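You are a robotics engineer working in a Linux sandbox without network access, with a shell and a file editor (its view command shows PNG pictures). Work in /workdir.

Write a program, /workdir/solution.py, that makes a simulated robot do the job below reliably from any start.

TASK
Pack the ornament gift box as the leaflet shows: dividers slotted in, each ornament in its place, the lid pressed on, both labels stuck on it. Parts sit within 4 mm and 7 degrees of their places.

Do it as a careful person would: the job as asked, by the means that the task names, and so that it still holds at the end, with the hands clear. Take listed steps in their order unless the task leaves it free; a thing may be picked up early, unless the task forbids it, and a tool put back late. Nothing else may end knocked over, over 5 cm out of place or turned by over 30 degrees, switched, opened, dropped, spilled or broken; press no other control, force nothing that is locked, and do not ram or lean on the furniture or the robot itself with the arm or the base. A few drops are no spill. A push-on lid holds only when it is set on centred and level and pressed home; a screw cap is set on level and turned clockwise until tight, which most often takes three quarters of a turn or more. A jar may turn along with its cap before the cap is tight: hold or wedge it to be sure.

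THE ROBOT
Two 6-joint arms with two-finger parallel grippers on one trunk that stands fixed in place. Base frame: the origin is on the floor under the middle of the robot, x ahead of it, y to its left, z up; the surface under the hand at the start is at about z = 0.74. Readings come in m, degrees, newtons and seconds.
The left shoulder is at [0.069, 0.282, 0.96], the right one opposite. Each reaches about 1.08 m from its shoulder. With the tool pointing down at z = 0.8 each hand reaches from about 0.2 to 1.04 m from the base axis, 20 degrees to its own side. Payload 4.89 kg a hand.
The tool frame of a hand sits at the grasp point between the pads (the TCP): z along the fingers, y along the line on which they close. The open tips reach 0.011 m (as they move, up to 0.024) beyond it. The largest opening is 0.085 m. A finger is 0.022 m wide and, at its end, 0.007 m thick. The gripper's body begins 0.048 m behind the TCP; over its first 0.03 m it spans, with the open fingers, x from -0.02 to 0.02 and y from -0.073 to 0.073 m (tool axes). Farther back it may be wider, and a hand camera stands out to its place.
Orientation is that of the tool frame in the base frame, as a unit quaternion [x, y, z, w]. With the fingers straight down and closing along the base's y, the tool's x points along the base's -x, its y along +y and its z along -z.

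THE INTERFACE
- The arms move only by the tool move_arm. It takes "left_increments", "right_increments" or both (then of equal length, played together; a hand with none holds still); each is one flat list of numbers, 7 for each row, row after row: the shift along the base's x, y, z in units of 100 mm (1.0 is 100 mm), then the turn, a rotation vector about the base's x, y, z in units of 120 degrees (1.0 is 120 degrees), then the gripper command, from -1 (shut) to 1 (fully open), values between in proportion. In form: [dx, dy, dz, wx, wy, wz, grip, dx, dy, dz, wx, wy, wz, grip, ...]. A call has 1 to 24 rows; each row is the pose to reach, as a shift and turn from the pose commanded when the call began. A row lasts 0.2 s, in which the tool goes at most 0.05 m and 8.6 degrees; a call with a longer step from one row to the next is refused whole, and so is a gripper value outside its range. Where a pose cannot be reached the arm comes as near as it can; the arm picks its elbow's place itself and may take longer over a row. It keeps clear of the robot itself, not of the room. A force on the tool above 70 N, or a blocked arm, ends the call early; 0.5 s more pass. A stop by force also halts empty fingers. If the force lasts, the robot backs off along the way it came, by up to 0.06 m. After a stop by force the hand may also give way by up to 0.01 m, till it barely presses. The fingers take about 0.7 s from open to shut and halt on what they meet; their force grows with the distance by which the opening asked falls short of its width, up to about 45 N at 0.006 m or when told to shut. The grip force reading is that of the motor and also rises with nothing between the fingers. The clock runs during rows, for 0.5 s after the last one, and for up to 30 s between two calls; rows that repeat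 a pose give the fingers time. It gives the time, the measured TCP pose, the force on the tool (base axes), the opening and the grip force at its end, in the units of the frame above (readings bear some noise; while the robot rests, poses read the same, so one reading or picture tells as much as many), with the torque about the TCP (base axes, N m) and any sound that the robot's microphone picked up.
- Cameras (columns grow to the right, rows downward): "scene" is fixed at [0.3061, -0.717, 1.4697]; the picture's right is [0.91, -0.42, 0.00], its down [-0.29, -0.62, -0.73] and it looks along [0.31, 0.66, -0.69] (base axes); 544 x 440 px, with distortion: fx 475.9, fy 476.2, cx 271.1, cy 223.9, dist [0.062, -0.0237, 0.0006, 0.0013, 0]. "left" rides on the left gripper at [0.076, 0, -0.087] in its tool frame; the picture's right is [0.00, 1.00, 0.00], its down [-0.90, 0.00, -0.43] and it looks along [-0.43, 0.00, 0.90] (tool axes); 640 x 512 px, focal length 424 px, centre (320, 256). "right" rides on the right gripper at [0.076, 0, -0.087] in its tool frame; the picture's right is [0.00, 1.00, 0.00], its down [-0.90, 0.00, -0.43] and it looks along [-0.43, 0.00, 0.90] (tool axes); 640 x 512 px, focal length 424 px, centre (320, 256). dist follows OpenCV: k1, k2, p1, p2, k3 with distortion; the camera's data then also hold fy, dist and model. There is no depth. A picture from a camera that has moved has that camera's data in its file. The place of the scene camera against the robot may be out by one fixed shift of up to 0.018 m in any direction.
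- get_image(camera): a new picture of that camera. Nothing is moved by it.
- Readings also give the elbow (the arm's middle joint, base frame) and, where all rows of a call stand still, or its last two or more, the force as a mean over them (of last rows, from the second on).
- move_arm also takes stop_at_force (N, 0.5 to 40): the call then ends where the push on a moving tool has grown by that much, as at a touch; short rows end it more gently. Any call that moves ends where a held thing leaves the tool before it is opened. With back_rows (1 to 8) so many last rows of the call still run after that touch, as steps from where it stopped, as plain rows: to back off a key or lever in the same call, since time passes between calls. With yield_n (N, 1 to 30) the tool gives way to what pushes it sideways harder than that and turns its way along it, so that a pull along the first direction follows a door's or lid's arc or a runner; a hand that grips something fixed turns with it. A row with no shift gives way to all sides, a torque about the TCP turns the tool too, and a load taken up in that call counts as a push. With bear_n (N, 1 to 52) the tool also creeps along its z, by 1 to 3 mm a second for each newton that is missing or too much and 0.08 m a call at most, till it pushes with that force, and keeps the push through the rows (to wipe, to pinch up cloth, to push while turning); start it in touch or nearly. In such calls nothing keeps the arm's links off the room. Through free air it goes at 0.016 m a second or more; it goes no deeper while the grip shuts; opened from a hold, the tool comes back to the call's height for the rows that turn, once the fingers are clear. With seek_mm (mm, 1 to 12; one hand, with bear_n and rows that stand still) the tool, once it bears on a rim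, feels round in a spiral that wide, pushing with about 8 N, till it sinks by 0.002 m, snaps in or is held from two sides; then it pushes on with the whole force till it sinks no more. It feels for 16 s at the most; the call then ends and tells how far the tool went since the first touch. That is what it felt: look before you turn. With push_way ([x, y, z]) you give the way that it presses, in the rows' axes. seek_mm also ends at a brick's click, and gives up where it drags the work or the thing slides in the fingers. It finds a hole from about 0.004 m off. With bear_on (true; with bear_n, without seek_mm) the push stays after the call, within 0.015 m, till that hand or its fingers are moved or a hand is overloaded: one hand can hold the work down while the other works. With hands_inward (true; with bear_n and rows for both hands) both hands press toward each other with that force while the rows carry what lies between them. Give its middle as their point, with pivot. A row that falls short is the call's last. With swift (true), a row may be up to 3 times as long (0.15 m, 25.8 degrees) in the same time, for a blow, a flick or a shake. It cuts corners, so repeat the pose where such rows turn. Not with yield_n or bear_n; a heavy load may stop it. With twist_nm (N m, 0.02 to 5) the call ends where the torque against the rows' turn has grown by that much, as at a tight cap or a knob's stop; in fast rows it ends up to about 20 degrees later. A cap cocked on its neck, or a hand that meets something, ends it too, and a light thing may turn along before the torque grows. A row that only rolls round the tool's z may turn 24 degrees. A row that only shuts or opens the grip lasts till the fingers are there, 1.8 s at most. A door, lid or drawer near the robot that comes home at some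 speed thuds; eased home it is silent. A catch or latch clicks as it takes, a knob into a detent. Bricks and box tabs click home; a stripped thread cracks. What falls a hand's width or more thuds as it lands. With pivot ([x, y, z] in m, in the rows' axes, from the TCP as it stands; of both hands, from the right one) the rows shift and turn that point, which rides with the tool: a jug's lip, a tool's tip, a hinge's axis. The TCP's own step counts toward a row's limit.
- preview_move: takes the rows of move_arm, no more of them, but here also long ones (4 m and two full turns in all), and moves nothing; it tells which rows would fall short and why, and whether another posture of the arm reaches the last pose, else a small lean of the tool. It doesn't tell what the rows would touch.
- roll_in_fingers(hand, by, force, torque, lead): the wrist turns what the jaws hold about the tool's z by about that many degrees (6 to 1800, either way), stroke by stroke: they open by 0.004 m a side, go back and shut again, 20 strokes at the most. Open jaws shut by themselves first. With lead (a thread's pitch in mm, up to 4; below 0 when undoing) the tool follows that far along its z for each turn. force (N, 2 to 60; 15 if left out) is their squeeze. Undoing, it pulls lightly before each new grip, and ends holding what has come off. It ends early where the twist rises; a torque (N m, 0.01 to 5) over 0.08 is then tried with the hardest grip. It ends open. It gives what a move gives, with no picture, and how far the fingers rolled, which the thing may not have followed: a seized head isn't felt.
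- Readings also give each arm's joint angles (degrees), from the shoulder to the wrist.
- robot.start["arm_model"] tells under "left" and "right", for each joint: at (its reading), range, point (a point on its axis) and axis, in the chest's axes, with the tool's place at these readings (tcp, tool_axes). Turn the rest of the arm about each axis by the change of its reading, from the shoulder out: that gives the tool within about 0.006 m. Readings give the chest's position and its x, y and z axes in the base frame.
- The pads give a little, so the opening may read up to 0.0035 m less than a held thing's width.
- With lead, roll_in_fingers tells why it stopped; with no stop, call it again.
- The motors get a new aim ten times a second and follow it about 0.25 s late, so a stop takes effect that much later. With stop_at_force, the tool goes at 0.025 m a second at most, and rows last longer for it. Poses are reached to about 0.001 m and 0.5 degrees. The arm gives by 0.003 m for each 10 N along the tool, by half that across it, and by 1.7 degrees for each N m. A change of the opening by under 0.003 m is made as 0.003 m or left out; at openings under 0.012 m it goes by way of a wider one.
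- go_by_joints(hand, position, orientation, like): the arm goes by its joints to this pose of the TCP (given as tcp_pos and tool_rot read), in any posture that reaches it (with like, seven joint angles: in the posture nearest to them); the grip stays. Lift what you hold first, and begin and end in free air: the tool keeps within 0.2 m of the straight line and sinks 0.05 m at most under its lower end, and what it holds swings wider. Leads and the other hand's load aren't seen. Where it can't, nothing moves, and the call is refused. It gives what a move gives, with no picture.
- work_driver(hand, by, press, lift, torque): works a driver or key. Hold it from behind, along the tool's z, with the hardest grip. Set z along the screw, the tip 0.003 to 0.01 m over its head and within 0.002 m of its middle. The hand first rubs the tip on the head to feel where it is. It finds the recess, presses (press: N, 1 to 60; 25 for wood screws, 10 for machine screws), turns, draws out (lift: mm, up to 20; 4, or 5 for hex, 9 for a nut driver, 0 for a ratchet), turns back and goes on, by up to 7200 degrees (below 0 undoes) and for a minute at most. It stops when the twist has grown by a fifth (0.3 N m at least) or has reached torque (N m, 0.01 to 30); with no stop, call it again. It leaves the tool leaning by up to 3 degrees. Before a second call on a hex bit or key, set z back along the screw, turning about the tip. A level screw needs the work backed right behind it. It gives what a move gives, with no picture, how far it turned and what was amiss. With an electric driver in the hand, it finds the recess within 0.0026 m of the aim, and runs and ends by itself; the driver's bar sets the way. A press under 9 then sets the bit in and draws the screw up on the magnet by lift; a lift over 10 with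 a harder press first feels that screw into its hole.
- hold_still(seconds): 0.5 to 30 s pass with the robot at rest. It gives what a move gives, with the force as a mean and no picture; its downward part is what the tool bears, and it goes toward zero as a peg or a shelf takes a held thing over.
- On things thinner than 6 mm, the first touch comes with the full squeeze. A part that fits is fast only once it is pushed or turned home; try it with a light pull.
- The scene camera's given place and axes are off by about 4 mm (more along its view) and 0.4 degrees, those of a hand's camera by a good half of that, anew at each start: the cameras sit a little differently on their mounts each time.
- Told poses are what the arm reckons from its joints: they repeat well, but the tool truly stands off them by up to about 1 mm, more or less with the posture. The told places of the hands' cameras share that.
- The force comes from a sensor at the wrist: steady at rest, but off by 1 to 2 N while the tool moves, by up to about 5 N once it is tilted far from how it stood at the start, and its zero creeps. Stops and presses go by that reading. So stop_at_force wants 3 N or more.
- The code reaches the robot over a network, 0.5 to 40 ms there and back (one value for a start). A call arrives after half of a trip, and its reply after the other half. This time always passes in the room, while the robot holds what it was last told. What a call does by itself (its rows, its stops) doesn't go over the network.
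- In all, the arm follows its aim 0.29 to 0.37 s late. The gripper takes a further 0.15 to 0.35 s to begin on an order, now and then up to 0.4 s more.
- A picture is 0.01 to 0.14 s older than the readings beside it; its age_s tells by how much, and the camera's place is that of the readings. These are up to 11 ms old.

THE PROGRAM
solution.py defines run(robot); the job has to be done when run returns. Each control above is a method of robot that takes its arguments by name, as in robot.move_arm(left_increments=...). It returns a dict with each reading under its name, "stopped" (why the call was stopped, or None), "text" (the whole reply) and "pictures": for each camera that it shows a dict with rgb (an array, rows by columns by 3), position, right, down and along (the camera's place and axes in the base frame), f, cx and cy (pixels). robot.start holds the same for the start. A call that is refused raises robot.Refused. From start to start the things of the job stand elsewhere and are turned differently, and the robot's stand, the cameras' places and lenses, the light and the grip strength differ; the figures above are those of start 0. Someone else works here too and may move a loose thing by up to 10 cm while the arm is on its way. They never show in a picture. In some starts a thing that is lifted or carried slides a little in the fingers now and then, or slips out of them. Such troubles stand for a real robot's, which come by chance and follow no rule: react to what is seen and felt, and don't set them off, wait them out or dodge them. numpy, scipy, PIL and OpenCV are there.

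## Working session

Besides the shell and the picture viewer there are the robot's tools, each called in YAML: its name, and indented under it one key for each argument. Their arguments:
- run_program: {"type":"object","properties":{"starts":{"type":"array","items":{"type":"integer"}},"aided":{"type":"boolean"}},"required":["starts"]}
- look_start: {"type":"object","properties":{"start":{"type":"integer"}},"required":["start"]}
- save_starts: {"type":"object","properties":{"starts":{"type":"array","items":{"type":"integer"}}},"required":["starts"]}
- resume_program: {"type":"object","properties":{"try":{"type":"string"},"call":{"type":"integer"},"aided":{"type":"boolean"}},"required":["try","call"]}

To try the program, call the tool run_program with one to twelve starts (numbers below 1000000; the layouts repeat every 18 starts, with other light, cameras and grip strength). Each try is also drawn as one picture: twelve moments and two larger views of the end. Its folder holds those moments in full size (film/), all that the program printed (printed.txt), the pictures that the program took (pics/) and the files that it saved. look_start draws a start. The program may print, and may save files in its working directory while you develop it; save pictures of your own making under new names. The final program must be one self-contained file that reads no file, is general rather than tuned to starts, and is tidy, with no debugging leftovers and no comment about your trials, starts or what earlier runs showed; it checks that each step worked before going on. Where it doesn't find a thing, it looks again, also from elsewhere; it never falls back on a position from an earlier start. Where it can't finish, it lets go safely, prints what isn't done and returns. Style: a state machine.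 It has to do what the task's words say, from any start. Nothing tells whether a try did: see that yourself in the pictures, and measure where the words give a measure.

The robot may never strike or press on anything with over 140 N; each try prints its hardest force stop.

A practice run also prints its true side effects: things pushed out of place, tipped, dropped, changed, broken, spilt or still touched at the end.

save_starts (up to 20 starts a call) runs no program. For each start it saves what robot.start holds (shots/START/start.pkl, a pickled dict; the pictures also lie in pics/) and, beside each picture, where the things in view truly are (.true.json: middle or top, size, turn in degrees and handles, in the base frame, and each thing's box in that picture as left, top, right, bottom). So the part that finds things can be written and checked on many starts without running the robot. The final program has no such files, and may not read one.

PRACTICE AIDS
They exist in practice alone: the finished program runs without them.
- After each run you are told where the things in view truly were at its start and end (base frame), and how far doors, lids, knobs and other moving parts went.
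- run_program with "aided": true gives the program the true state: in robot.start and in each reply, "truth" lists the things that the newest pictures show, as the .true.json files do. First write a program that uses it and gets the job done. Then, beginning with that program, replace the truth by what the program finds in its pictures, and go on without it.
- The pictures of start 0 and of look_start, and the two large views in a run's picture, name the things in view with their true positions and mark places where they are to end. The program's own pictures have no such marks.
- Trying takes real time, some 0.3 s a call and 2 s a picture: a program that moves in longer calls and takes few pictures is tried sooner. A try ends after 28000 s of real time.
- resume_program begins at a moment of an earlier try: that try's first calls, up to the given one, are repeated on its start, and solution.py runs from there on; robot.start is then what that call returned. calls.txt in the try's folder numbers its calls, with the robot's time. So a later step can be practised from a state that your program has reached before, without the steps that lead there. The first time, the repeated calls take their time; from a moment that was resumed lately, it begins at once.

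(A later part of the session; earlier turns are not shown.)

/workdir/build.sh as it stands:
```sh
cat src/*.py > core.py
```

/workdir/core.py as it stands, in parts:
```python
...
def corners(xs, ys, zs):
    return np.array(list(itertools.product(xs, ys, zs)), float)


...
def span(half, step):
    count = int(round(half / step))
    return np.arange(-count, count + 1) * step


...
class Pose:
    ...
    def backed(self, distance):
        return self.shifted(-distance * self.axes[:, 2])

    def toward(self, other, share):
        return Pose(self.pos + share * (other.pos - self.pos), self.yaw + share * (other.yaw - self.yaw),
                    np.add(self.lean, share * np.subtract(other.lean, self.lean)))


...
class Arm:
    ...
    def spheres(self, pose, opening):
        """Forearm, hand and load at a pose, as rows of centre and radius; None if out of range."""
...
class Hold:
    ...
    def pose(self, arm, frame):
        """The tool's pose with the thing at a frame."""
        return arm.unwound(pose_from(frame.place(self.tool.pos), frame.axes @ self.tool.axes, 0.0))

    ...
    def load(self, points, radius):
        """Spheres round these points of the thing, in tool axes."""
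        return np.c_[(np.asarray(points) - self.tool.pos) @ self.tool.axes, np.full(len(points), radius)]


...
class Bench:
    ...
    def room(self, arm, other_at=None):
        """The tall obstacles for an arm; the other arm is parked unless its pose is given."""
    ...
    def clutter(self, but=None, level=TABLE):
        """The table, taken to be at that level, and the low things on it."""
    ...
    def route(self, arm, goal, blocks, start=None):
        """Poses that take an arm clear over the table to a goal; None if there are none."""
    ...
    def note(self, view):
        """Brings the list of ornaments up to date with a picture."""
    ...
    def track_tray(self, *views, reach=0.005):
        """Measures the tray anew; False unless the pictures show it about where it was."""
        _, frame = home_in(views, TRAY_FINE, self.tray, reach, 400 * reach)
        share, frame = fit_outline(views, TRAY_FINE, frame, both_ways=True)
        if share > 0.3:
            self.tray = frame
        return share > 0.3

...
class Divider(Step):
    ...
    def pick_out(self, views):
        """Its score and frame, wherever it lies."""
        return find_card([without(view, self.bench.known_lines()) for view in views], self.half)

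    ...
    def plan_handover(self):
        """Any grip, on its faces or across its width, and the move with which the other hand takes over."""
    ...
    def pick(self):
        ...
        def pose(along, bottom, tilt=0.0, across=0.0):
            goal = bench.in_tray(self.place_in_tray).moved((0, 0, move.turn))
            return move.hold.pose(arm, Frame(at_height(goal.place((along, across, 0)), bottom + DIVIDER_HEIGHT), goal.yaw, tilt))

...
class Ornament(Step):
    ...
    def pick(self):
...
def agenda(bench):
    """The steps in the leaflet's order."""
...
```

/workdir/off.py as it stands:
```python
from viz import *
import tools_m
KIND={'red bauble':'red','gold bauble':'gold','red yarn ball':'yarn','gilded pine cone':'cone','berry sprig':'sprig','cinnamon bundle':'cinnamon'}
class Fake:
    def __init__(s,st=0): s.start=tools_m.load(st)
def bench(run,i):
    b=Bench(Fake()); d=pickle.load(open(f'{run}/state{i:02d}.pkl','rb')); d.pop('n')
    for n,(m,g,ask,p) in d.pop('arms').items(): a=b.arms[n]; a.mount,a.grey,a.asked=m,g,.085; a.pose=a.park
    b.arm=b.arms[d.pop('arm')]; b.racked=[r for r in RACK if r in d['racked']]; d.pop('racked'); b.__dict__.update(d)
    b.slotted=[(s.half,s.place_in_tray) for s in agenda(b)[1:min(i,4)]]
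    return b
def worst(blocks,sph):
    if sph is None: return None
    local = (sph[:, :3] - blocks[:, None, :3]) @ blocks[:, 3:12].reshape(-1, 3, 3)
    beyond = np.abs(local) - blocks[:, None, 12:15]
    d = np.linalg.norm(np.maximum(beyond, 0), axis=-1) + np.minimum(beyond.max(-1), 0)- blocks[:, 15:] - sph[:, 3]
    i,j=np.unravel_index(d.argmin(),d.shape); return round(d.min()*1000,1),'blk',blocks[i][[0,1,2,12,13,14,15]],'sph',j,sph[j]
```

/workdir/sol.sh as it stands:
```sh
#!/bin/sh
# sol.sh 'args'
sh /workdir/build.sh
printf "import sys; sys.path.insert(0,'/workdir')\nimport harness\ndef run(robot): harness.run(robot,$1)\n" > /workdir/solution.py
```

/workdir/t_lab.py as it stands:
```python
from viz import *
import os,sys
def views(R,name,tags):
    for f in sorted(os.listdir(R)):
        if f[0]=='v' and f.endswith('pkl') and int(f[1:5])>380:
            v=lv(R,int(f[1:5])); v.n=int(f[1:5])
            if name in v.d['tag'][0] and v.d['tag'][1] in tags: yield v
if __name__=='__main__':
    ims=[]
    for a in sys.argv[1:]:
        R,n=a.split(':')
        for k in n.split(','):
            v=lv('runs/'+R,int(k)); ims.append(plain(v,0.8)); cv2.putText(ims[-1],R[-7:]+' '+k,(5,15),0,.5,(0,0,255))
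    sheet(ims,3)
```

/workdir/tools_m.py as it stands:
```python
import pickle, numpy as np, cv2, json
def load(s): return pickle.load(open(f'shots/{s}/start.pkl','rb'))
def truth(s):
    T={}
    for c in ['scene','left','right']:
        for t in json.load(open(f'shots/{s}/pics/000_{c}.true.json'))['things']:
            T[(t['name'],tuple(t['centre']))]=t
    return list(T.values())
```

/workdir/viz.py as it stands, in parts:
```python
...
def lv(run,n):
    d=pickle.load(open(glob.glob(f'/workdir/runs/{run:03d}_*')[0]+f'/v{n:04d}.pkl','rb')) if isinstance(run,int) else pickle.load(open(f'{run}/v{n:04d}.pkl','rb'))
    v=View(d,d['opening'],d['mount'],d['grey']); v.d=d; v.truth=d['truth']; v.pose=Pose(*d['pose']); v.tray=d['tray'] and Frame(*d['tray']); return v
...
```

resume_program:
  try: "062_start28"
  call: 457
  aided: true

```text
start 28: the program ran to its end; ended at 950 s after 22 calls; force stops 0; side effects: none; picture: runs/077_start28/film.png
truly, at the start (base frame, m): large kraft tray middle [0.525, -0.004, 0.762], turned 124.0 degrees; long divider middle [0.814, 0.046, 0.764], turned -111.0 degrees; short divider middle [0.846, 0.034, 0.764], turned -111.0 degrees; short divider middle [0.878, 0.022, 0.764], turned -111.0 degrees; red bauble middle [0.514, 0.184, 0.76], turned -7.0 degrees; red bauble middle [0.738, -0.014, 0.76], turned 80.0 degrees; gold bauble middle [0.907, 0.21, 0.764], turned -176.0 degrees; gold bauble middle [0.729, 0.133, 0.76], turned 116.0 degrees; red yarn ball middle [0.849, 0.233, 0.76], turned 60.0 degrees; red yarn ball middle [1.006, 0.402, 0.756], turned 176.0 degrees; gilded pine cone middle [0.773, 0.37, 0.759], turned 180.0 degrees; gilded pine cone middle [0.773, 0.25, 0.759], turned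 0.0 degrees; berry sprig middle [0.775, 0.462, 0.757], turned -170.0 degrees; cinnamon bundle middle [0.624, 0.433, 0.756], turned -2.0 degrees; berry sprig middle [1.003, 0.325, 0.754], turned -111.0 degrees; cinnamon bundle middle [0.926, 0.47, 0.752], turned -163.0 degrees
truly, at the end (base frame, m): large kraft tray middle [0.535, -0.002, 0.762], turned 123.0 degrees; long divider middle [0.534, -0.001, 0.762], turned -57.0 degrees; short divider middle [0.503, 0.047, 0.762], turned -147.0 degrees; short divider middle [0.566, -0.049, 0.762], turned -147.0 degrees; red bauble middle [0.439, 0.038, 0.763], turned -81.0 degrees; red bauble middle [0.633, -0.043, 0.763], turned -46.0 degrees; gold bauble middle [0.533, -0.106, 0.763], turned 44.0 degrees; gold bauble middle [0.538, 0.104, 0.763], turned 141.0 degrees; red yarn ball middle [0.509, 0.083, 0.76], turned 14.0 degrees; red yarn ball middle [0.56, -0.085, 0.76], turned 78.0 degrees; gilded pine cone middle [0.601, -0.058, 0.76], turned 32.0 degrees; gilded pine cone middle [0.469, 0.055, 0.76], turned -146.0 degrees; berry sprig middle [0.517, -0.015, 0.758], turned -147.0 degrees; cinnamon bundle middle [0.481, -0.036, 0.756], turned -57.0 degrees; berry sprig middle [0.561, 0.021, 0.759], turned 31.0 degrees; cinnamon bundle middle [0.587, 0.033, 0.756], turned 121.0 degrees
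The box is packed.
calls 430 pics 4 t 950.4
```

```bash
cd /workdir && cat runs/077_start28/log.txt | cut -c1-220; python3 t_lab.py 077_start28:$(ls runs/077_start28/v0*.pkl | sed 's/.*v0*//;s/.pkl//' | tr '\n' ',' | sed 's/,$//')
```

```text
#15 the second berry sprig  @408 t=0
start 411 [('berry', [3.9, -25.2, -25.0], 86, 109), ('cinna', [-0.1, -60.7, -28.0], 1, 0)] [525.  -6. 784.] 123.0
touch True [-0.1 -1.1  0.5] 29.49999999999997
None [-0.3 -1.5  3. ] 29.299999999999994
after 417 [('berry', [5.1, -30.7, -24.0], -94, 86), ('cinna', [0.2, -62.1, -28.0], -1, 0)] [525.  -6. 784.] 123.0
touch True [ 0.  -0.8  1. ] 30.69999999999995
None [-0.6 -0.7  2.2] 28.29999999999999
after 423 [('berry', [4.3, -33.8, -25.0], -92, 71), ('cinna', [-0.4, -63.0, -28.0], -2, 0)] [529.  -4. 784.] 123.0
touch True [ 0.  -1.2  0.6] 29.69999999999995
None [-0.7 -1.   1.5] 29.100000000000016
after 429 [('berry', [5.1, -34.3, -25.0], -92, 71), ('cinna', [1.0, -62.7, -28.0], -2, 0)] [535.  -2. 784.] 123.0
   find>done @429 cpu 0
The box is packed.
calls 430 pics 4 t 950.4
```

```bash
cd /workdir; sh sol.sh "last=3,drop=True"
```

```text
(no output)
```

run_program:
  starts: [0,3,4,7,1,2,6,12]
  aided: true

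```text
start 0: the program ran to its end; ended at 275 s after 97 calls; force stops 0; side effects: none; picture: runs/078_start0/film.png
truly, at the start (base frame, m): large kraft tray middle [0.674, -0.017, 0.762], turned -93.0 degrees; long divider middle [0.795, -0.017, 0.764], turned -89.0 degrees; short divider middle [0.829, -0.016, 0.764], turned -89.0 degrees; short divider middle [0.863, -0.015, 0.764], turned -89.0 degrees; red bauble middle [0.613, 0.172, 0.764], turned 70.0 degrees; red bauble middle [0.479, 0.311, 0.76], turned 46.0 degrees; gold bauble middle [0.717, 0.26, 0.764], turned -2.0 degrees; gold bauble middle [0.827, 0.187, 0.764], turned -169.0 degrees; red yarn ball middle [0.83, 0.093, 0.756], turned 101.0 degrees; red yarn ball middle [0.407, 0.286, 0.756], turned -175.0 degrees; gilded pine cone middle [0.731, 0.325, 0.759], turned -180.0 degrees; gilded pine cone middle [0.732, 0.205, 0.759], turned 0.0 degrees; berry sprig middle [0.717, 0.413, 0.757], turned 57.0 degrees; cinnamon bundle middle [0.845, 0.329, 0.756], turned -90.0 degrees; berry sprig middle [0.509, 0.053, 0.754], turned 179.0 degrees; cinnamon bundle middle [1.006, 0.342, 0.752], turned -86.0 degrees
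truly, at the end (base frame, m): large kraft tray middle [0.674, -0.017, 0.762], turned -93.0 degrees; long divider middle [0.72, -0.019, 0.745], turned -92.0 degrees; short divider middle [0.829, -0.016, 0.764], turned -89.0 degrees; short divider middle [0.863, -0.015, 0.764], turned -89.0 degrees; red bauble middle [0.613, 0.172, 0.764], turned 70.0 degrees; red bauble middle [0.479, 0.311, 0.76], turned 46.0 degrees; gold bauble middle [0.717, 0.26, 0.764], turned -2.0 degrees; gold bauble middle [0.827, 0.187, 0.764], turned -169.0 degrees; red yarn ball middle [0.83, 0.093, 0.756], turned 101.0 degrees; red yarn ball middle [0.407, 0.286, 0.756], turned -175.0 degrees; gilded pine cone middle [0.732, 0.205, 0.759], turned 0.0 degrees; cinnamon bundle middle [0.845, 0.329, 0.756], turned -90.0 degrees; berry sprig middle [0.509, 0.053, 0.754], turned 179.0 degrees; cinnamon bundle middle [1.006, 0.342, 0.752], turned -86.0 degrees; striped price label middle [0.473, -0.164, 0.78], turned 19.0 degrees; plain caution label middle [0.494, -0.224, 0.78], turned 19.0 degrees
Not done: the long divider (no arm can take it); the first short divider (not begun); the second short divider (not begun)
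calls 97 pics 37 t 275.2

start 3: the program ran to its end; ended at 407 s after 197 calls; force stops 0; side effects: none; picture: runs/078_start3/film.png
truly, at the start (base frame, m): large kraft tray middle [0.437, -0.062, 0.762], turned 95.0 degrees; long divider middle [0.659, -0.07, 0.764], turned -90.0 degrees; short divider middle [0.693, -0.07, 0.764], turned -90.0 degrees; short divider middle [0.727, -0.07, 0.764], turned -90.0 degrees; red bauble middle [0.377, 0.151, 0.76], turned 170.0 degrees; red bauble middle [0.598, 0.032, 0.76], turned -106.0 degrees; gold bauble middle [0.73, 0.046, 0.76], turned -179.0 degrees; gold bauble middle [0.74, 0.16, 0.764], turned 3.0 degrees; red yarn ball middle [0.427, 0.336, 0.756], turned -38.0 degrees; red yarn ball middle [0.718, 0.253, 0.76], turned -147.0 degrees; gilded pine cone middle [0.623, 0.32, 0.759], turned 180.0 degrees; gilded pine cone middle [0.623, 0.2, 0.759], turned 0.0 degrees; berry sprig middle [0.654, 0.407, 0.757], turned -150.0 degrees; cinnamon bundle middle [0.79, 0.402, 0.754], turned 58.0 degrees; berry sprig middle [0.524, 0.389, 0.758], turned -22.0 degrees; cinnamon bundle middle [0.876, 0.25, 0.752], turned -34.0 degrees
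truly, at the end (base frame, m): large kraft tray middle [0.437, -0.063, 0.762], turned 95.0 degrees; long divider middle [0.438, -0.064, 0.762], turned -85.0 degrees; short divider middle [0.433, -0.006, 0.762], turned -175.0 degrees; short divider middle [0.443, -0.121, 0.762], turned -175.0 degrees; red bauble middle [0.377, 0.151, 0.76], turned 170.0 degrees; red bauble middle [0.598, 0.032, 0.76], turned -106.0 degrees; gold bauble middle [0.73, 0.046, 0.76], turned -179.0 degrees; gold bauble middle [0.74, 0.16, 0.764], turned 3.0 degrees; red yarn ball middle [0.427, 0.336, 0.756], turned -38.0 degrees; red yarn ball middle [0.718, 0.253, 0.76], turned -147.0 degrees; gilded pine cone middle [0.623, 0.32, 0.759], turned 180.0 degrees; gilded pine cone middle [0.623, 0.2, 0.759], turned 0.0 degrees; berry sprig middle [0.654, 0.407, 0.757], turned -150.0 degrees; cinnamon bundle middle [0.79, 0.402, 0.754], turned 58.0 degrees; berry sprig middle [0.524, 0.389, 0.758], turned -22.0 degrees; cinnamon bundle middle [0.876, 0.25, 0.752], turned -34.0 degrees
The box is packed.
calls 197 pics 43 t 407.0

start 4: the program ran to its end; ended at 652 s after 285 calls; force stops 0; side effects: gb short1 is still touched; picture: runs/078_start4/film.png
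truly, at the start (base frame, m): large kraft tray middle [0.58, -0.016, 0.762], turned -130.0 degrees; long divider middle [0.894, -0.064, 0.764], turned -90.0 degrees; short divider middle [0.928, -0.064, 0.764], turned -90.0 degrees; short divider middle [0.962, -0.064, 0.764], turned -90.0 degrees; red bauble middle [0.552, 0.286, 0.76], turned 63.0 degrees; red bauble middle [0.726, 0.196, 0.764], turned 8.0 degrees; gold bauble middle [0.784, 0.003, 0.76], turned 159.0 degrees; gold bauble middle [0.81, 0.098, 0.76], turned -7.0 degrees; red yarn ball middle [0.557, 0.189, 0.756], turned -68.0 degrees; red yarn ball middle [0.729, 0.39, 0.76], turned 122.0 degrees; gilded pine cone middle [0.815, 0.37, 0.759], turned 178.0 degrees; gilded pine cone middle [0.811, 0.25, 0.759], turned -2.0 degrees; berry sprig middle [0.638, 0.401, 0.757], turned 46.0 degrees; cinnamon bundle middle [1.117, 0.328, 0.752], turned -97.0 degrees; berry sprig middle [1.03, 0.25, 0.754], turned 27.0 degrees; cinnamon bundle middle [0.913, 0.184, 0.756], turned -153.0 degrees
truly, at the end (base frame, m): large kraft tray middle [0.581, -0.016, 0.762], turned -130.0 degrees; long divider middle [0.581, -0.016, 0.762], turned -130.0 degrees; short divider middle [0.618, 0.028, 0.762], turned -40.0 degrees; short divider middle [0.444, -0.461, 1.058], turned -180.0 degrees; red bauble middle [0.552, 0.286, 0.76], turned 63.0 degrees; red bauble middle [0.726, 0.196, 0.764], turned 8.0 degrees; gold bauble middle [0.825, -0.008, 0.756], turned -4.0 degrees; gold bauble middle [0.81, 0.098, 0.76], turned -7.0 degrees; red yarn ball middle [0.557, 0.189, 0.756], turned -68.0 degrees; red yarn ball middle [0.729, 0.39, 0.76], turned 122.0 degrees; gilded pine cone middle [0.815, 0.37, 0.759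], turned 178.0 degrees; gilded pine cone middle [0.811, 0.25, 0.759], turned -2.0 degrees; berry sprig middle [0.638, 0.401, 0.757], turned 46.0 degrees; cinnamon bundle middle [1.117, 0.328, 0.752], turned -97.0 degrees; berry sprig middle [1.03, 0.25, 0.754], turned 27.0 degrees; cinnamon bundle middle [0.913, 0.184, 0.756], turned -153.0 degrees
Not done: the second short divider (the left arm has no free way)
calls 285 pics 63 t 651.9

start 7: the program ran to its end; ended at 388 s after 187 calls; force stops 0; side effects: none; picture: runs/078_start7/film.png
truly, at the start (base frame, m): large kraft tray middle [0.67, 0.025, 0.762], turned -90.0 degrees; long divider middle [0.794, 0.014, 0.764], turned -95.0 degrees; short divider middle [0.828, 0.011, 0.764], turned -95.0 degrees; short divider middle [0.862, 0.009, 0.764], turned -95.0 degrees; red bauble middle [0.493, 0.402, 0.76], turned -143.0 degrees; red bauble middle [0.663, 0.25, 0.766], turned -90.0 degrees; gold bauble middle [0.409, 0.154, 0.76], turned -32.0 degrees; gold bauble middle [0.643, 0.189, 0.764], turned -60.0 degrees; red yarn ball middle [0.824, 0.358, 0.76], turned 122.0 degrees; red yarn ball middle [0.831, 0.427, 0.76], turned 52.0 degrees; gilded pine cone middle [0.723, 0.37, 0.759], turned 180.0 degrees; gilded pine cone middle [0.723, 0.25, 0.759], turned 0.0 degrees; berry sprig middle [0.527, 0.071, 0.754], turned 9.0 degrees; cinnamon bundle middle [0.737, 0.506, 0.752], turned 39.0 degrees; berry sprig middle [0.817, 0.24, 0.758], turned 97.0 degrees; cinnamon bundle middle [0.994, 0.297, 0.752], turned 141.0 degrees
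truly, at the end (base frame, m): large kraft tray middle [0.668, 0.025, 0.762], turned -91.0 degrees; long divider middle [0.668, 0.026, 0.762], turned -91.0 degrees; short divider middle [0.668, 0.083, 0.762], turned 179.0 degrees; short divider middle [0.667, -0.031, 0.762], turned 180.0 degrees; red bauble middle [0.493, 0.402, 0.76], turned -143.0 degrees; red bauble middle [0.663, 0.25, 0.766], turned -90.0 degrees; gold bauble middle [0.409, 0.154, 0.76], turned -32.0 degrees; gold bauble middle [0.643, 0.189, 0.764], turned -60.0 degrees; red yarn ball middle [0.824, 0.358, 0.76], turned 122.0 degrees; red yarn ball middle [0.831, 0.427, 0.76], turned 52.0 degrees; gilded pine cone middle [0.723, 0.37, 0.759], turned 180.0 degrees; gilded pine cone middle [0.723, 0.25, 0.759], turned 0.0 degrees; berry sprig middle [0.527, 0.071, 0.754], turned 9.0 degrees; cinnamon bundle middle [0.737, 0.506, 0.752], turned 39.0 degrees; berry sprig middle [0.817, 0.24, 0.758], turned 97.0 degrees; cinnamon bundle middle [0.994, 0.297, 0.752], turned 141.0 degrees
The box is packed.
calls 187 pics 43 t 387.7

start 1: the program ran to its end; ended at 523 s after 207 calls; force stops 0; side effects: none; picture: runs/078_start1/film.png
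truly, at the start (base frame, m): large kraft tray middle [0.718, -0.04, 0.762], turned -91.0 degrees; long divider middle [0.84, -0.054, 0.764], turned -100.0 degrees; short divider middle [0.874, -0.06, 0.764], turned -100.0 degrees; short divider middle [0.907, -0.066, 0.764], turned -100.0 degrees; red bauble middle [0.585, 0.425, 0.76], turned -40.0 degrees; red bauble middle [0.57, 0.105, 0.76], turned -2.0 degrees; gold bauble middle [0.462, 0.294, 0.76], turned -93.0 degrees; gold bauble middle [0.675, 0.185, 0.764], turned -102.0 degrees; red yarn ball middle [0.593, -0.073, 0.756], turned -86.0 degrees; red yarn ball middle [0.571, 0.207, 0.756], turned 78.0 degrees; gilded pine cone middle [0.773, 0.32, 0.759], turned 180.0 degrees; gilded pine cone middle [0.773, 0.2, 0.759], turned 0.0 degrees; berry sprig middle [0.856, 0.285, 0.758], turned 148.0 degrees; cinnamon bundle middle [0.903, 0.152, 0.756], turned -95.0 degrees; berry sprig middle [1.008, 0.29, 0.754], turned 35.0 degrees; cinnamon bundle middle [0.813, 0.462, 0.752], turned 32.0 degrees
truly, at the end (base frame, m): large kraft tray middle [0.718, -0.04, 0.762], turned -91.0 degrees; long divider middle [0.718, -0.039, 0.762], turned -91.0 degrees; short divider middle [0.823, -0.028, 0.752], turned -96.0 degrees; short divider middle [0.904, -0.065, 0.764], turned -100.0 degrees; red bauble middle [0.585, 0.425, 0.76], turned -40.0 degrees; red bauble middle [0.57, 0.105, 0.76], turned -2.0 degrees; gold bauble middle [0.462, 0.294, 0.76], turned -93.0 degrees; gold bauble middle [0.675, 0.185, 0.764], turned -102.0 degrees; red yarn ball middle [0.593, -0.073, 0.756], turned -86.0 degrees; red yarn ball middle [0.571, 0.207, 0.756], turned 78.0 degrees; gilded pine cone middle [0.773,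 0.32, 0.759], turned 180.0 degrees; gilded pine cone middle [0.773, 0.2, 0.759], turned 0.0 degrees; berry sprig middle [0.856, 0.285, 0.758], turned 148.0 degrees; cinnamon bundle middle [0.903, 0.152, 0.756], turned -95.0 degrees; berry sprig middle [1.008, 0.29, 0.754], turned 35.0 degrees; cinnamon bundle middle [0.813, 0.462, 0.752], turned 32.0 degrees
Not done: the first short divider (the fingers closed to 0.0 mm); the second short divider (not begun)
calls 207 pics 71 t 523.3

start 2: the program ran to its end; ended at 409 s after 198 calls; force stops 0; side effects: none; picture: runs/078_start2/film.png
truly, at the start (base frame, m): large kraft tray middle [0.46, 0.019, 0.762], turned 175.0 degrees; long divider middle [0.673, -0.016, 0.764], turned -73.0 degrees; short divider middle [0.705, -0.006, 0.764], turned -73.0 degrees; short divider middle [0.738, 0.003, 0.764], turned -73.0 degrees; red bauble middle [0.395, 0.298, 0.76], turned -24.0 degrees; red bauble middle [0.645, 0.492, 0.756], turned 125.0 degrees; gold bauble middle [0.338, 0.161, 0.76], turned -31.0 degrees; gold bauble middle [0.508, 0.212, 0.764], turned 23.0 degrees; red yarn ball middle [0.727, 0.388, 0.76], turned 85.0 degrees; red yarn ball middle [0.717, 0.463, 0.756], turned 27.0 degrees; gilded pine cone middle [0.623, 0.37, 0.759], turned 180.0 degrees; gilded pine cone middle [0.623, 0.25, 0.759], turned 0.0 degrees; berry sprig middle [0.812, 0.305, 0.754], turned -7.0 degrees; cinnamon bundle middle [0.437, 0.448, 0.752], turned -158.0 degrees; berry sprig middle [0.678, 0.248, 0.758], turned 0.0 degrees; cinnamon bundle middle [0.741, 0.188, 0.756], turned 81.0 degrees
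truly, at the end (base frame, m): large kraft tray middle [0.46, 0.012, 0.762], turned 176.0 degrees; long divider middle [0.46, 0.012, 0.762], turned -4.0 degrees; short divider middle [0.403, 0.016, 0.762], turned -95.0 degrees; short divider middle [0.517, 0.008, 0.762], turned -94.0 degrees; red bauble middle [0.395, 0.298, 0.76], turned -24.0 degrees; red bauble middle [0.645, 0.492, 0.756], turned 125.0 degrees; gold bauble middle [0.338, 0.161, 0.76], turned -31.0 degrees; gold bauble middle [0.508, 0.212, 0.764], turned 23.0 degrees; red yarn ball middle [0.727, 0.388, 0.76], turned 85.0 degrees; red yarn ball middle [0.717, 0.463, 0.756], turned 27.0 degrees; gilded pine cone middle [0.623, 0.37, 0.759], turned 180.0 degrees; gilded pine cone middle [0.623, 0.25, 0.759], turned 0.0 degrees; berry sprig middle [0.812, 0.305, 0.754], turned -7.0 degrees; cinnamon bundle middle [0.437, 0.448, 0.752], turned -158.0 degrees; berry sprig middle [0.678, 0.248, 0.758], turned 0.0 degrees; cinnamon bundle middle [0.741, 0.188, 0.756], turned 81.0 degrees
The box is packed.
calls 198 pics 43 t 409.0

start 6: the program ran to its end; ended at 480 s after 208 calls; force stops 0; side effects: none; picture: runs/078_start6/film.png
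truly, at the start (base frame, m): large kraft tray middle [0.63, -0.041, 0.762], turned -10.0 degrees; long divider middle [0.838, -0.016, 0.764], turned -90.0 degrees; short divider middle [0.872, -0.016, 0.764], turned -90.0 degrees; short divider middle [0.906, -0.016, 0.764], turned -90.0 degrees; red bauble middle [0.571, 0.378, 0.76], turned 68.0 degrees; red bauble middle [0.657, 0.098, 0.76], turned 83.0 degrees; gold bauble middle [0.706, 0.23, 0.764], turned -105.0 degrees; gold bauble middle [0.502, 0.184, 0.76], turned -94.0 degrees; red yarn ball middle [0.761, 0.09, 0.756], turned -51.0 degrees; red yarn ball middle [0.559, 0.272, 0.756], turned -1.0 degrees; gilded pine cone middle [0.773, 0.32, 0.759], turned 180.0 degrees; gilded pine cone middle [0.773, 0.2, 0.759], turned 0.0 degrees; berry sprig middle [0.858, 0.456, 0.754], turned -62.0 degrees; cinnamon bundle middle [0.842, 0.33, 0.756], turned -92.0 degrees; berry sprig middle [0.828, 0.198, 0.758], turned 0.0 degrees; cinnamon bundle middle [0.993, 0.295, 0.752], turned 132.0 degrees
truly, at the end (base frame, m): large kraft tray middle [0.63, -0.041, 0.762], turned -10.0 degrees; long divider middle [0.631, -0.041, 0.762], turned 170.0 degrees; short divider middle [0.574, -0.031, 0.762], turned -100.0 degrees; short divider middle [0.804, -0.016, 0.741], turned -91.0 degrees; red bauble middle [0.571, 0.378, 0.76], turned 68.0 degrees; red bauble middle [0.657, 0.098, 0.76], turned 83.0 degrees; gold bauble middle [0.706, 0.23, 0.764], turned -105.0 degrees; gold bauble middle [0.502, 0.184, 0.76], turned -94.0 degrees; red yarn ball middle [0.761, 0.09, 0.756], turned -51.0 degrees; red yarn ball middle [0.559, 0.272, 0.756], turned -1.0 degrees; gilded pine cone middle [0.773, 0.32, 0.759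], turned 180.0 degrees; gilded pine cone middle [0.773, 0.2, 0.759], turned 0.0 degrees; cinnamon bundle middle [0.842, 0.33, 0.756], turned -92.0 degrees; berry sprig middle [0.828, 0.198, 0.758], turned 0.0 degrees; cinnamon bundle middle [0.993, 0.295, 0.752], turned 132.0 degrees; striped price label middle [0.626, -0.24, 0.78], turned 27.0 degrees
Not done: the second short divider (no arm can take it)
calls 208 pics 56 t 479.8

start 12: the program ran to its end; ended at 645 s after 287 calls; force stops 0; side effects: none; picture: runs/078_start12/film.png
truly, at the start (base frame, m): large kraft tray middle [0.553, -0.073, 0.762], turned 82.0 degrees; long divider middle [0.753, -0.077, 0.764], turned -57.0 degrees; short divider middle [0.781, -0.059, 0.764], turned -57.0 degrees; short divider middle [0.81, -0.04, 0.764], turned -57.0 degrees; red bauble middle [0.799, 0.216, 0.764], turned -15.0 degrees; red bauble middle [0.663, 0.16, 0.764], turned -114.0 degrees; gold bauble middle [0.492, 0.35, 0.76], turned 162.0 degrees; gold bauble middle [0.689, 0.097, 0.76], turned 99.0 degrees; red yarn ball middle [0.627, 0.083, 0.756], turned -54.0 degrees; red yarn ball middle [0.512, 0.086, 0.756], turned 105.0 degrees; gilded pine cone middle [0.723, 0.32, 0.759], turned 180.0 degrees; gilded pine cone middle [0.723, 0.2, 0.759], turned 0.0 degrees; berry sprig middle [0.821, 0.439, 0.754], turned -106.0 degrees; cinnamon bundle middle [0.933, 0.231, 0.752], turned -3.0 degrees; berry sprig middle [0.815, 0.142, 0.758], turned 103.0 degrees; cinnamon bundle middle [0.953, 0.317, 0.752], turned 2.0 degrees
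truly, at the end (base frame, m): large kraft tray middle [0.556, -0.072, 0.762], turned 82.0 degrees; long divider middle [0.556, -0.072, 0.762], turned 82.0 degrees; short divider middle [0.563, -0.016, 0.762], turned -7.0 degrees; short divider middle [0.549, -0.13, 0.762], turned -8.0 degrees; striped price label middle [0.511, -0.253, 0.78], turned 8.0 degrees; plain caution label middle [0.52, -0.316, 0.78], turned 8.0 degrees; clear rosette lid middle [0.827, -0.424, 0.766], turned 33.0 degrees; label dispenser middle [0.54, -0.281, 0.76], turned -82.0 degrees
The box is packed.
calls 287 pics 58 t 644.6
```

```bash
cd /workdir && for s in 0 4 1 6 12; do echo "== $s"; sed -n '/^#1 /,$p' runs/078_start$s/log.txt | grep -v "heard\|test drop\|recover>find\|trayerr" | sed 's/ cpu [0-9]*//;s/^the [a-z ]*divider://;s/the commanded.*//' | cut -c1-110 | awk '!s[$0]++' | tail -22; done
```

```text
== 0
#1 the long divider  @38 t=101
   find>pick @40
   pick>place @48 right lean 0 yaw 91 open 18 w 2.9 
   find>pick @60 LOOSE p-0 r-90 z6 e4.0 t90
 no arm can take it
   find>pick @69 LOOSE p-0 r-90 z7 e4.5 t90
   find>pick @78 LOOSE p0 r90 z6 e3.4 t90
   find>pick @87 LOOSE p0 r90 z7 e4.1 t90
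   find>pick @96 LOOSE p0 r90 z7 e4.1 t90
Not done: the long divider (no arm can take it); the first short divider (not begun); the second short divider
calls 97 pics 37 t 275.2
== 4
   find>pick @151
   pick>place @160 right lean 42 yaw 90 open 18 w 2.8 
   find>pick @171 LOOSE p-4 r82 z10 e2.3 t82
   pick>hand_over @181 right lean 9 yaw 64 open 45 w 36.0 ASIDE
 the left arm has no free way
   recover>set_aside @182
   set_aside>find @195
   find>pick @204 LOOSE p0 r90 z3 e2.5 t90
   pick>hand_over @214 right lean 0 yaw 90 open 45 w 36.0 ASIDE
   recover>set_aside @215
      ! 218 stopped in row 7 (right hand): the held thing left the tool; 
 the right arm stopped in row 7 (right hand): the held thing left the tool
   find>pick @228 LOOSE p0 r-90 z3 e2.8 t90
   pick>find @231 right lean 0 yaw -89 open 45 w 85.2 ASIDE
   find>pick @239 LOOSE p-0 r90 z3 e2.1 t90
   pick>hand_over @249 right lean 0 yaw 91 open 45 w 36.0 ASIDE
   recover>set_aside @250
   set_aside>find @263
   find>pick @272 LOOSE p0 r90 z3 e2.8 t90
   pick>hand_over @282 right lean 0 yaw 89 open 45 w 36.0 ASIDE
Not done: the second short divider (the left arm has no free way)
calls 285 pics 63 t 651.9
== 1
#1 the long divider  @38 t=101
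   find>pick @40
   pick>place @48 right lean 0 yaw 80 open 18 w 2.9 
   find>check @60 LOOSE p-0 r0 z22 e1.8 t0
#2 the first short divider  @68 t=170
   find>pick @70
   pick>place @78 right lean 0 yaw 80 open 18 w 2.9 
   find>pick @89 LOOSE p2 r-115 z12 e1.6 t116
 no arm can take it
   find>pick @98 LOOSE p2 r-116 z12 e1.6 t116
   find>pick @107 LOOSE p-4 r-11 z16 e223.0 t116
 the fingers closed to 0.0 mm
   find>search @125 LOOSE p-4 r-11 z16 e223.0 t116
   search>find @144
   find>search @152 LOOSE p7 r-9 z24 e229.5 t116
   search>find @171
   find>search @179 LOOSE p-36 r-28 z60 e156.9 t0
   search>find @198
   find>search @206 LOOSE p-0 r-17 z20 e284.6 t0
Not done: the first short divider (the fingers closed to 0.0 mm); the second short divider (not begun)
calls 207 pics 71 t 523.3
== 6
#1 the long divider  @38 t=103
   find>pick @40
   pick>place @48 right lean 0 yaw 90 open 18 w 2.9 
   find>pick @59 LOOSE p-16 r-90 z35 e1.5 t90
   pick>hand_over @69 right lean 16 yaw 34 open 45 w 36.0 ASIDE
   hand_over>place @78
#2 the first short divider  @100 t=225
   find>pick @103
   pick>place @112 left lean 0 yaw -90 open 18 w 2.9 
   find>pick @123 LOOSE p-0 r-0 z18 e0.8 t0
   pick>place @132 left lean 0 yaw -92 open 18 w 2.9 
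#3 the second short divider  @150 t=323
   find>pick @152
   pick>place @160 left lean 15 yaw -90 open 18 w 2.9 
   find>pick @171 LOOSE p0 r90 z2 e1.7 t90
 no arm can take it
   find>pick @180 LOOSE p-0 r-91 z2 e1.4 t90
   find>pick @189 LOOSE p-0 r-90 z2 e1.4 t90
   find>pick @198 LOOSE p0 r90 z2 e1.5 t90
   find>pick @207 LOOSE p0 r90 z2 e1.4 t90
Not done: the second short divider (no arm can take it)
calls 208 pics 56 t 479.8
== 12
   set_aside>find @103
   find>pick @111 LOOSE p-0 r90 z2 e1.7 t90
   pick>hand_over @122 right lean 0 yaw 29 open 45 w 36.0 ASIDE
 the left arm has no free way
   recover>set_aside @123
   set_aside>find @128
   find>pick @137 LOOSE p0 r89 z2 e1.1 t90
   pick>hand_over @147 right lean 1 yaw 151 open 45 w 36.0 ASIDE
   hand_over>place @156
#2 the first short divider  @179 t=438
   find>pick @181
   pick>place @189 left lean 0 yaw -57 open 18 w 2.7 
   find>pick @200 LOOSE p0 r90 z2 e2.2 t90
   pick>hand_over @210 left lean 0 yaw -54 open 45 w 36.0 ASIDE
   hand_over>place @219
#3 the second short divider  @238 t=550
   find>pick @240
   pick>place @248 right lean 0 yaw -57 open 18 w 2.7 
   find>pick @259 LOOSE p-3 r0 z59 e1.2 t3
   pick>place @268 right lean 3 yaw -12 open 18 w 2.7 
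The box is packed.
calls 287 pics 58 t 644.6
```

```bash
cd /workdir && cat src/28_fallen.py | sed -n '1,10p;27,200p'; ls runs/078_start1/v0{08,09,10}*.pkl | xargs -n1 basename | tr '\n' ' '; python3 t_lab.py 078_start1:101,103,105,107,83,87
```

```text
# ------------------------------------------------------------------ seeing a divider that lies anyhow

def rolled(frame, angle):
    """A divider's frame, turned about its middle line."""
    turned, middle = replace(frame, roll=wrap(frame.roll + angle)), -DIVIDER_HEIGHT / 2 * UP
    return replace(turned, pos=turned.pos + frame.place(middle) - turned.place(middle))


def slot_outline(half):
    """The long divider has two slots in its top edge, a short one has one in its bottom edge."""
    slots = [(x, -0.011) for x in (-0.0573, 0.0573)] if half > 0.1 else [(0.0, -0.025)]
    return Creases([Edge((x + dx, y, z - 0.006), (x + dx, y, z + 0.006), LIGHTER, (0, y, 0))
                    for x, z in slots for dx in (-0.002, 0.002) for y in (-0.0015, 0.0015)], 0.002)


def without(view, lines):
    """A view in which these lines, given by their ends, are blanked out."""
    mask = np.ones(view.clear.shape, np.uint8)
    cv2.polylines(mask, np.rint(view.project(lines)).astype(np.int32), False, 0, 5)
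    blanked = copy(view)
    blanked.clear = view.clear & (mask > 0)
    return blanked


def card_lines(view):
    """The longer straight edges of kraft card in a view, as the rays to both their ends."""
    detector = cv2.createLineSegmentDetector(quant=1.0)
    ends = np.vstack([detector.detect(np.clip(view.rgb[..., k], 0, 255).astype(np.uint8))[0] for k in (0, 2)])
    ends = ends.reshape(-1, 2, 2)
    pixels = np.linspace(ends[:, 0], ends[:, 1], 20, axis=1)
    near_kraft = cv2.dilate(view.colours["kraft"].astype(np.uint8), disc(7)) > 0
    share = view.lookup(near_kraft & view.clear, pixels).mean(1)
    return view.rays(ends[(share > 0.5) & (np.linalg.norm(ends[:, 1] - ends[:, 0], axis=1) > 40)])


def lines_in_space(views, count=10):
    """The ends of the plainest low edges that two of the views agree on."""
    lines, found = [card_lines(view) for view in views], []
    for (view, rays), (other, other_rays) in itertools.permutations(zip(views, lines), 2):
        normals = np.cross(other_rays[:, 0], other_rays[:, 1])
        reach = (normals @ (other.pos - view.pos))[:, None, None] / np.einsum("mk,nek->mne", normals, rays)
        found.append((view.pos + reach[..., None] * rays).reshape(-1, 2, 3))
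    found = np.vstack(found)
    run = found[:, 1] - found[:, 0]
    size = np.linalg.norm(run, axis=1)
    found = found[(np.abs(found[..., 2] - TABLE - 0.045) < 0.05).all(1) & (size < 0.23) & (np.abs(run[:, 2]) < 0.7 * size)]
    if not len(found):
        return []
    score = 0.0
    for view in views:
        pixels = view.project(np.linspace(found[:, 0], found[:, 1], 24, axis=1))
        along = pixels[:, -1:] - pixels[:, :1]
        across = 1.5 * along[..., ::-1] * [1, -1] / np.linalg.norm(along, axis=-1, keepdims=True)
        contrast = Creases.contrast(None, lambda k: view.sample(view.smooth, pixels + k * across), 1, None)
        score = score + (contrast / (contrast + 0.15) * view.lookup(view.clear, pixels)).mean(1)
    best = []
    for ends in found[np.argsort(-score * np.linalg.norm(found[:, 1] - found[:, 0], axis=1) ** 0.3)[:400]]:
        if all(np.linalg.norm(np.cross(ends - a, b - a), axis=1).max() > 0.003 * length(b - a) for a, b in best):
            best.append(ends)
    return best[:count]


def find_card(views, half):
    """A divider in any attitude: the score of its outline and its frame."""
    rough, fine, tries = card_outline(half, 0.018), card_outline(half, 0.004), []
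    for start, end in lines_in_space(views):
        size = length(end - start)
        line = Frame((start + end) / 2, bearing(end - start), np.degrees(np.arcsin((start[2] - end[2]) / size)))
        spots = corners(span(max(half - size / 2, 0) + 0.004, 0.002), (-0.0015, 0.0015), (0.0,))
        scored = []
        for frame in (replace(line, roll=roll) for roll in range(-180, 180, 4)):
            if frame.place((0, 0, -DIVIDER_HEIGHT))[2] > TABLE - 0.004:
                score = rough.score(views, frame.place(spots), frame.axes, 0.0015)
                scored.append((score.max(), replace(frame, pos=frame.place(spots[score.argmax()]))))
        tries += sorted(scored, key=lambda t: -t[0])[:3]
    best = (0.0, None)
    for _, frame in sorted(tries, key=lambda t: -t[0])[:8]:
        frame = fit_outline(views, fine, fit_outline(views, fine, frame, 6)[1], 6)[1]
        score = fine.score(views, frame.pos[None], frame.axes, 0.0)[0]
        best = max(best, (score, frame), key=lambda t: t[0])
    score, frame = best
    if frame is None:
        return best
    return score, max(frame, rolled(frame, 180), key=lambda f: 0.12 * f.axes[2, 2] + slot_outline(half).score(
        views, f.place(corners(span(0.001, 0.001), (0.0,), (0.0,))), f.axes, 0.0).max())
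v0083.pkl v0085.pkl v0087.pkl v0089.pkl v0092.pkl v0094.pkl v0096.pkl v0098.pkl v0101.pkl v0103.pkl v0105.pkl v0107.pkl 
```

View /workdir/tmp/a.png

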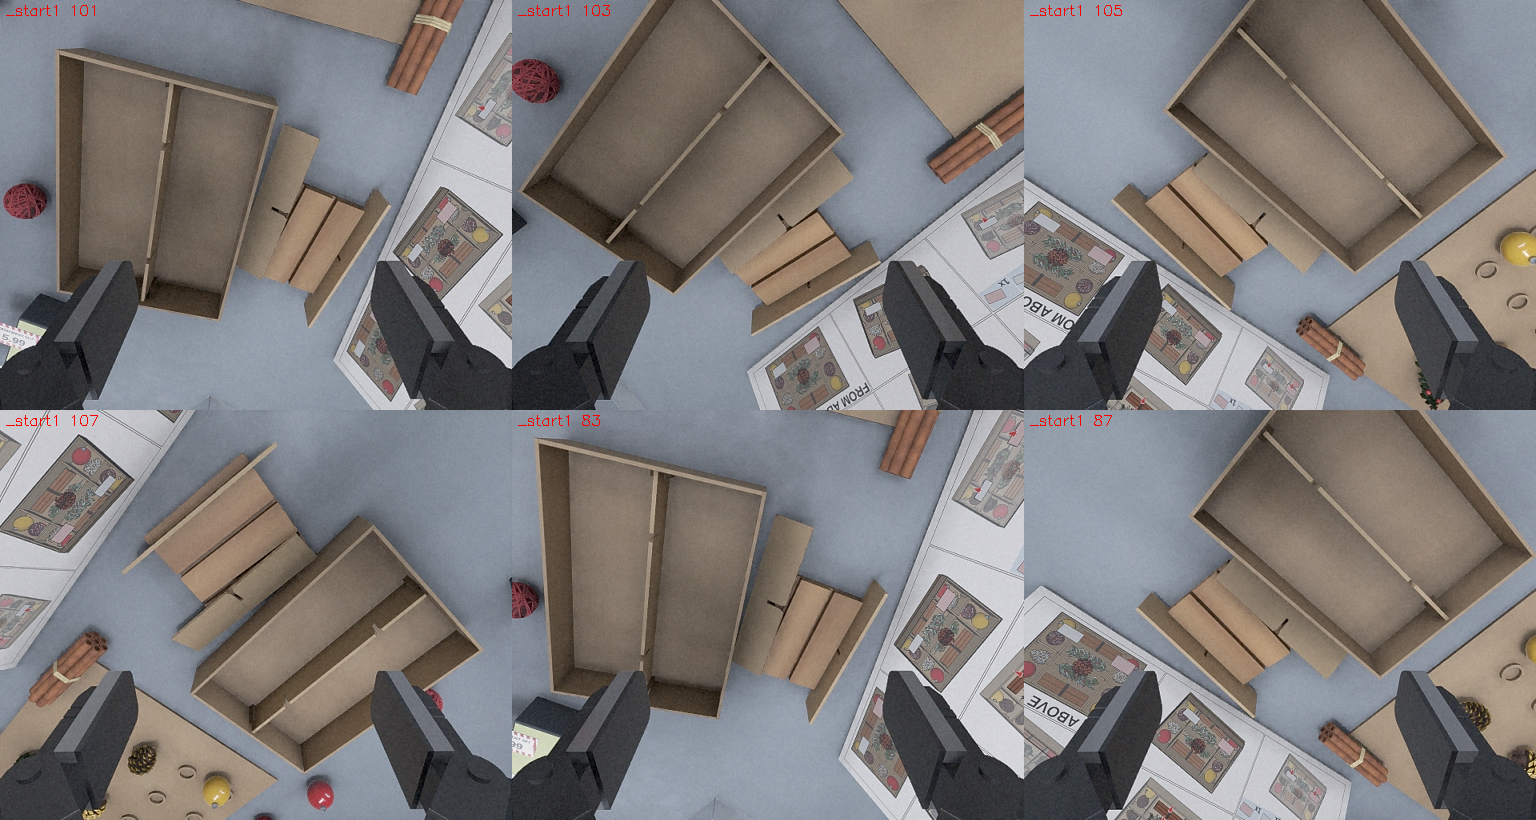

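```bash
cd /workdir && cat > t_ho.py <<'EOF'
from off import *
import sys,time
def setup(R,i,ns):
    b=bench(R,i); st=agenda(b)[i]; b.racked=[r for r in b.racked if r is not st.slot]
    vs=[lv(R,n) for n in ns]; b.tray=vs[-1].tray; b.track_tray(*vs,reach=.02)
    for v in vs: b.note(v)
    s,st.frame=st.pick_out(vs); print(R,'%.2f'%s,st.frame); return b,st
if __name__=='__main__':
  for R,i,ns in (('runs/078_start4',3,(198,200,202,204)),('runs/078_start12',1,(105,107,109,111))):
    b,st=setup(R,i,ns)
    g,t=st.plan_handover(); print(g.arm.name,g.aside,t.pick)
    g.arm.load=g.hold.load(corners(span(st.half,st.half/4),(0,),(-.018,)),.022)
    gp=g.hold.pose(g.arm,g.aside); print(gp); blocks=np.vstack([b.room(t.arm,gp),b.clutter()]); goal=t.pick.backed(.05)
    print(b.route(t.arm,goal,blocks,t.arm.park))
    for s in (0,.3,.6,.8,.9,1): print(s,worst(blocks,t.arm.spheres(t.arm.park.toward(goal,s),.085)))
EOF
python3 t_ho.py 2>&1 | cut -c1-230
```

```text
runs/078_start4 0.85 Frame(pos=array([ 0.777, -0.057,  0.743]), yaw=np.float64(89.50082140505445), pitch=np.float64(0.3034470223370776), roll=np.float64(90.15497577806939))
left Frame(pos=array([0.52 , 0.025, 0.907]), yaw=0, pitch=0.0, roll=-45.0) Pose(pos=array([ 0.542, -0.004,  0.911]), yaw=7.105427357601002e-15, lean=array([ 0., 45.,  0.]))
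Pose(pos=array([0.475, 0.029, 0.91 ]), yaw=0.0, lean=array([  0., -45.,   0.]))
[Pose(pos=array([ 0.4 , -0.46,  1.08]), yaw=0.0, lean=(0.0, 0.0, 0.0)), Pose(pos=array([ 0.542, -0.04 ,  0.947]), yaw=7.105427357601002e-15, lean=array([ 0., 45.,  0.])), Pose(pos=array([ 0.542, -0.04 ,  0.947]), yaw=7.10542735760
0 (np.float64(328.0), 'blk', array([0.6  , 0.   , 0.639, 1.   , 1.   , 0.1  , 0.   ]), 'sph', np.int64(7), array([ 0.411, -0.418,  1.069,  0.002]))
0.3 (np.float64(276.8), 'blk', array([0.6  , 0.   , 0.639, 1.   , 1.   , 0.1  , 0.   ]), 'sph', np.int64(61), array([ 0.454, -0.379,  1.018,  0.002]))
0.6 (np.float64(181.7), 'blk', array([0.486, 0.036, 0.993, 0.   , 0.   , 0.   , 0.012]), 'sph', np.int64(28), array([ 0.485, -0.157,  1.022,  0.002]))
0.8 (np.float64(101.0), 'blk', array([0.486, 0.034, 0.969, 0.   , 0.   , 0.   , 0.012]), 'sph', np.int64(44), array([ 0.503, -0.078,  0.993,  0.002]))
0.9 (np.float64(64.6), 'blk', array([0.486, 0.034, 0.969, 0.   , 0.   , 0.   , 0.012]), 'sph', np.int64(44), array([ 0.517, -0.037,  0.983,  0.002]))
1 (np.float64(40.7), 'blk', array([0.486, 0.034, 0.969, 0.   , 0.   , 0.   , 0.012]), 'sph', np.int64(44), array([0.531, 0.003, 0.973, 0.002]))
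runs/078_start12 0.88 Frame(pos=array([ 0.351, -0.098,  0.742]), yaw=np.float64(28.6779837923207), pitch=np.float64(-0.11088258386793717), roll=np.float64(89.55190222097949))
right Frame(pos=array([ 0.507, -0.022,  0.907]), yaw=150, pitch=0.0, roll=-45.0) Pose(pos=array([0.522, 0.004, 0.911]), yaw=-210.0, lean=array([-22.5  , -38.971,   0.   ]))
Pose(pos=array([ 0.545, -0.047,  0.91 ]), yaw=150.0, lean=array([22.5  , 38.971,  0.   ]))
None
0 (np.float64(80.7), 'blk', array([0.6  , 1.113, 1.   , 1.   , 0.5  , 1.   , 0.   ]), 'sph', np.int64(4), array([0.276, 0.462, 1.322, 0.07 ]))
0.3 (np.float64(109.4), 'blk', array([0.6  , 1.113, 1.   , 1.   , 0.5  , 1.   , 0.   ]), 'sph', np.int64(4), array([0.365, 0.434, 1.288, 0.07 ]))
0.6 (np.float64(124.7), 'blk', array([0.6  , 1.113, 1.   , 1.   , 0.5  , 1.   , 0.   ]), 'sph', np.int64(0), array([0.087, 0.418, 1.384, 0.07 ]))
0.8 (np.float64(83.1), 'blk', array([ 0.531, -0.049,  0.993,  0.   ,  0.   ,  0.   ,  0.012]), 'sph', np.int64(19), array([0.521, 0.048, 0.997, 0.002]))
0.9 None
1 (np.float64(24.7), 'blk', array([ 0.533, -0.046,  0.969,  0.   ,  0.   ,  0.   ,  0.012]), 'sph', np.int64(44), array([ 0.528, -0.008,  0.973,  0.002]))
```

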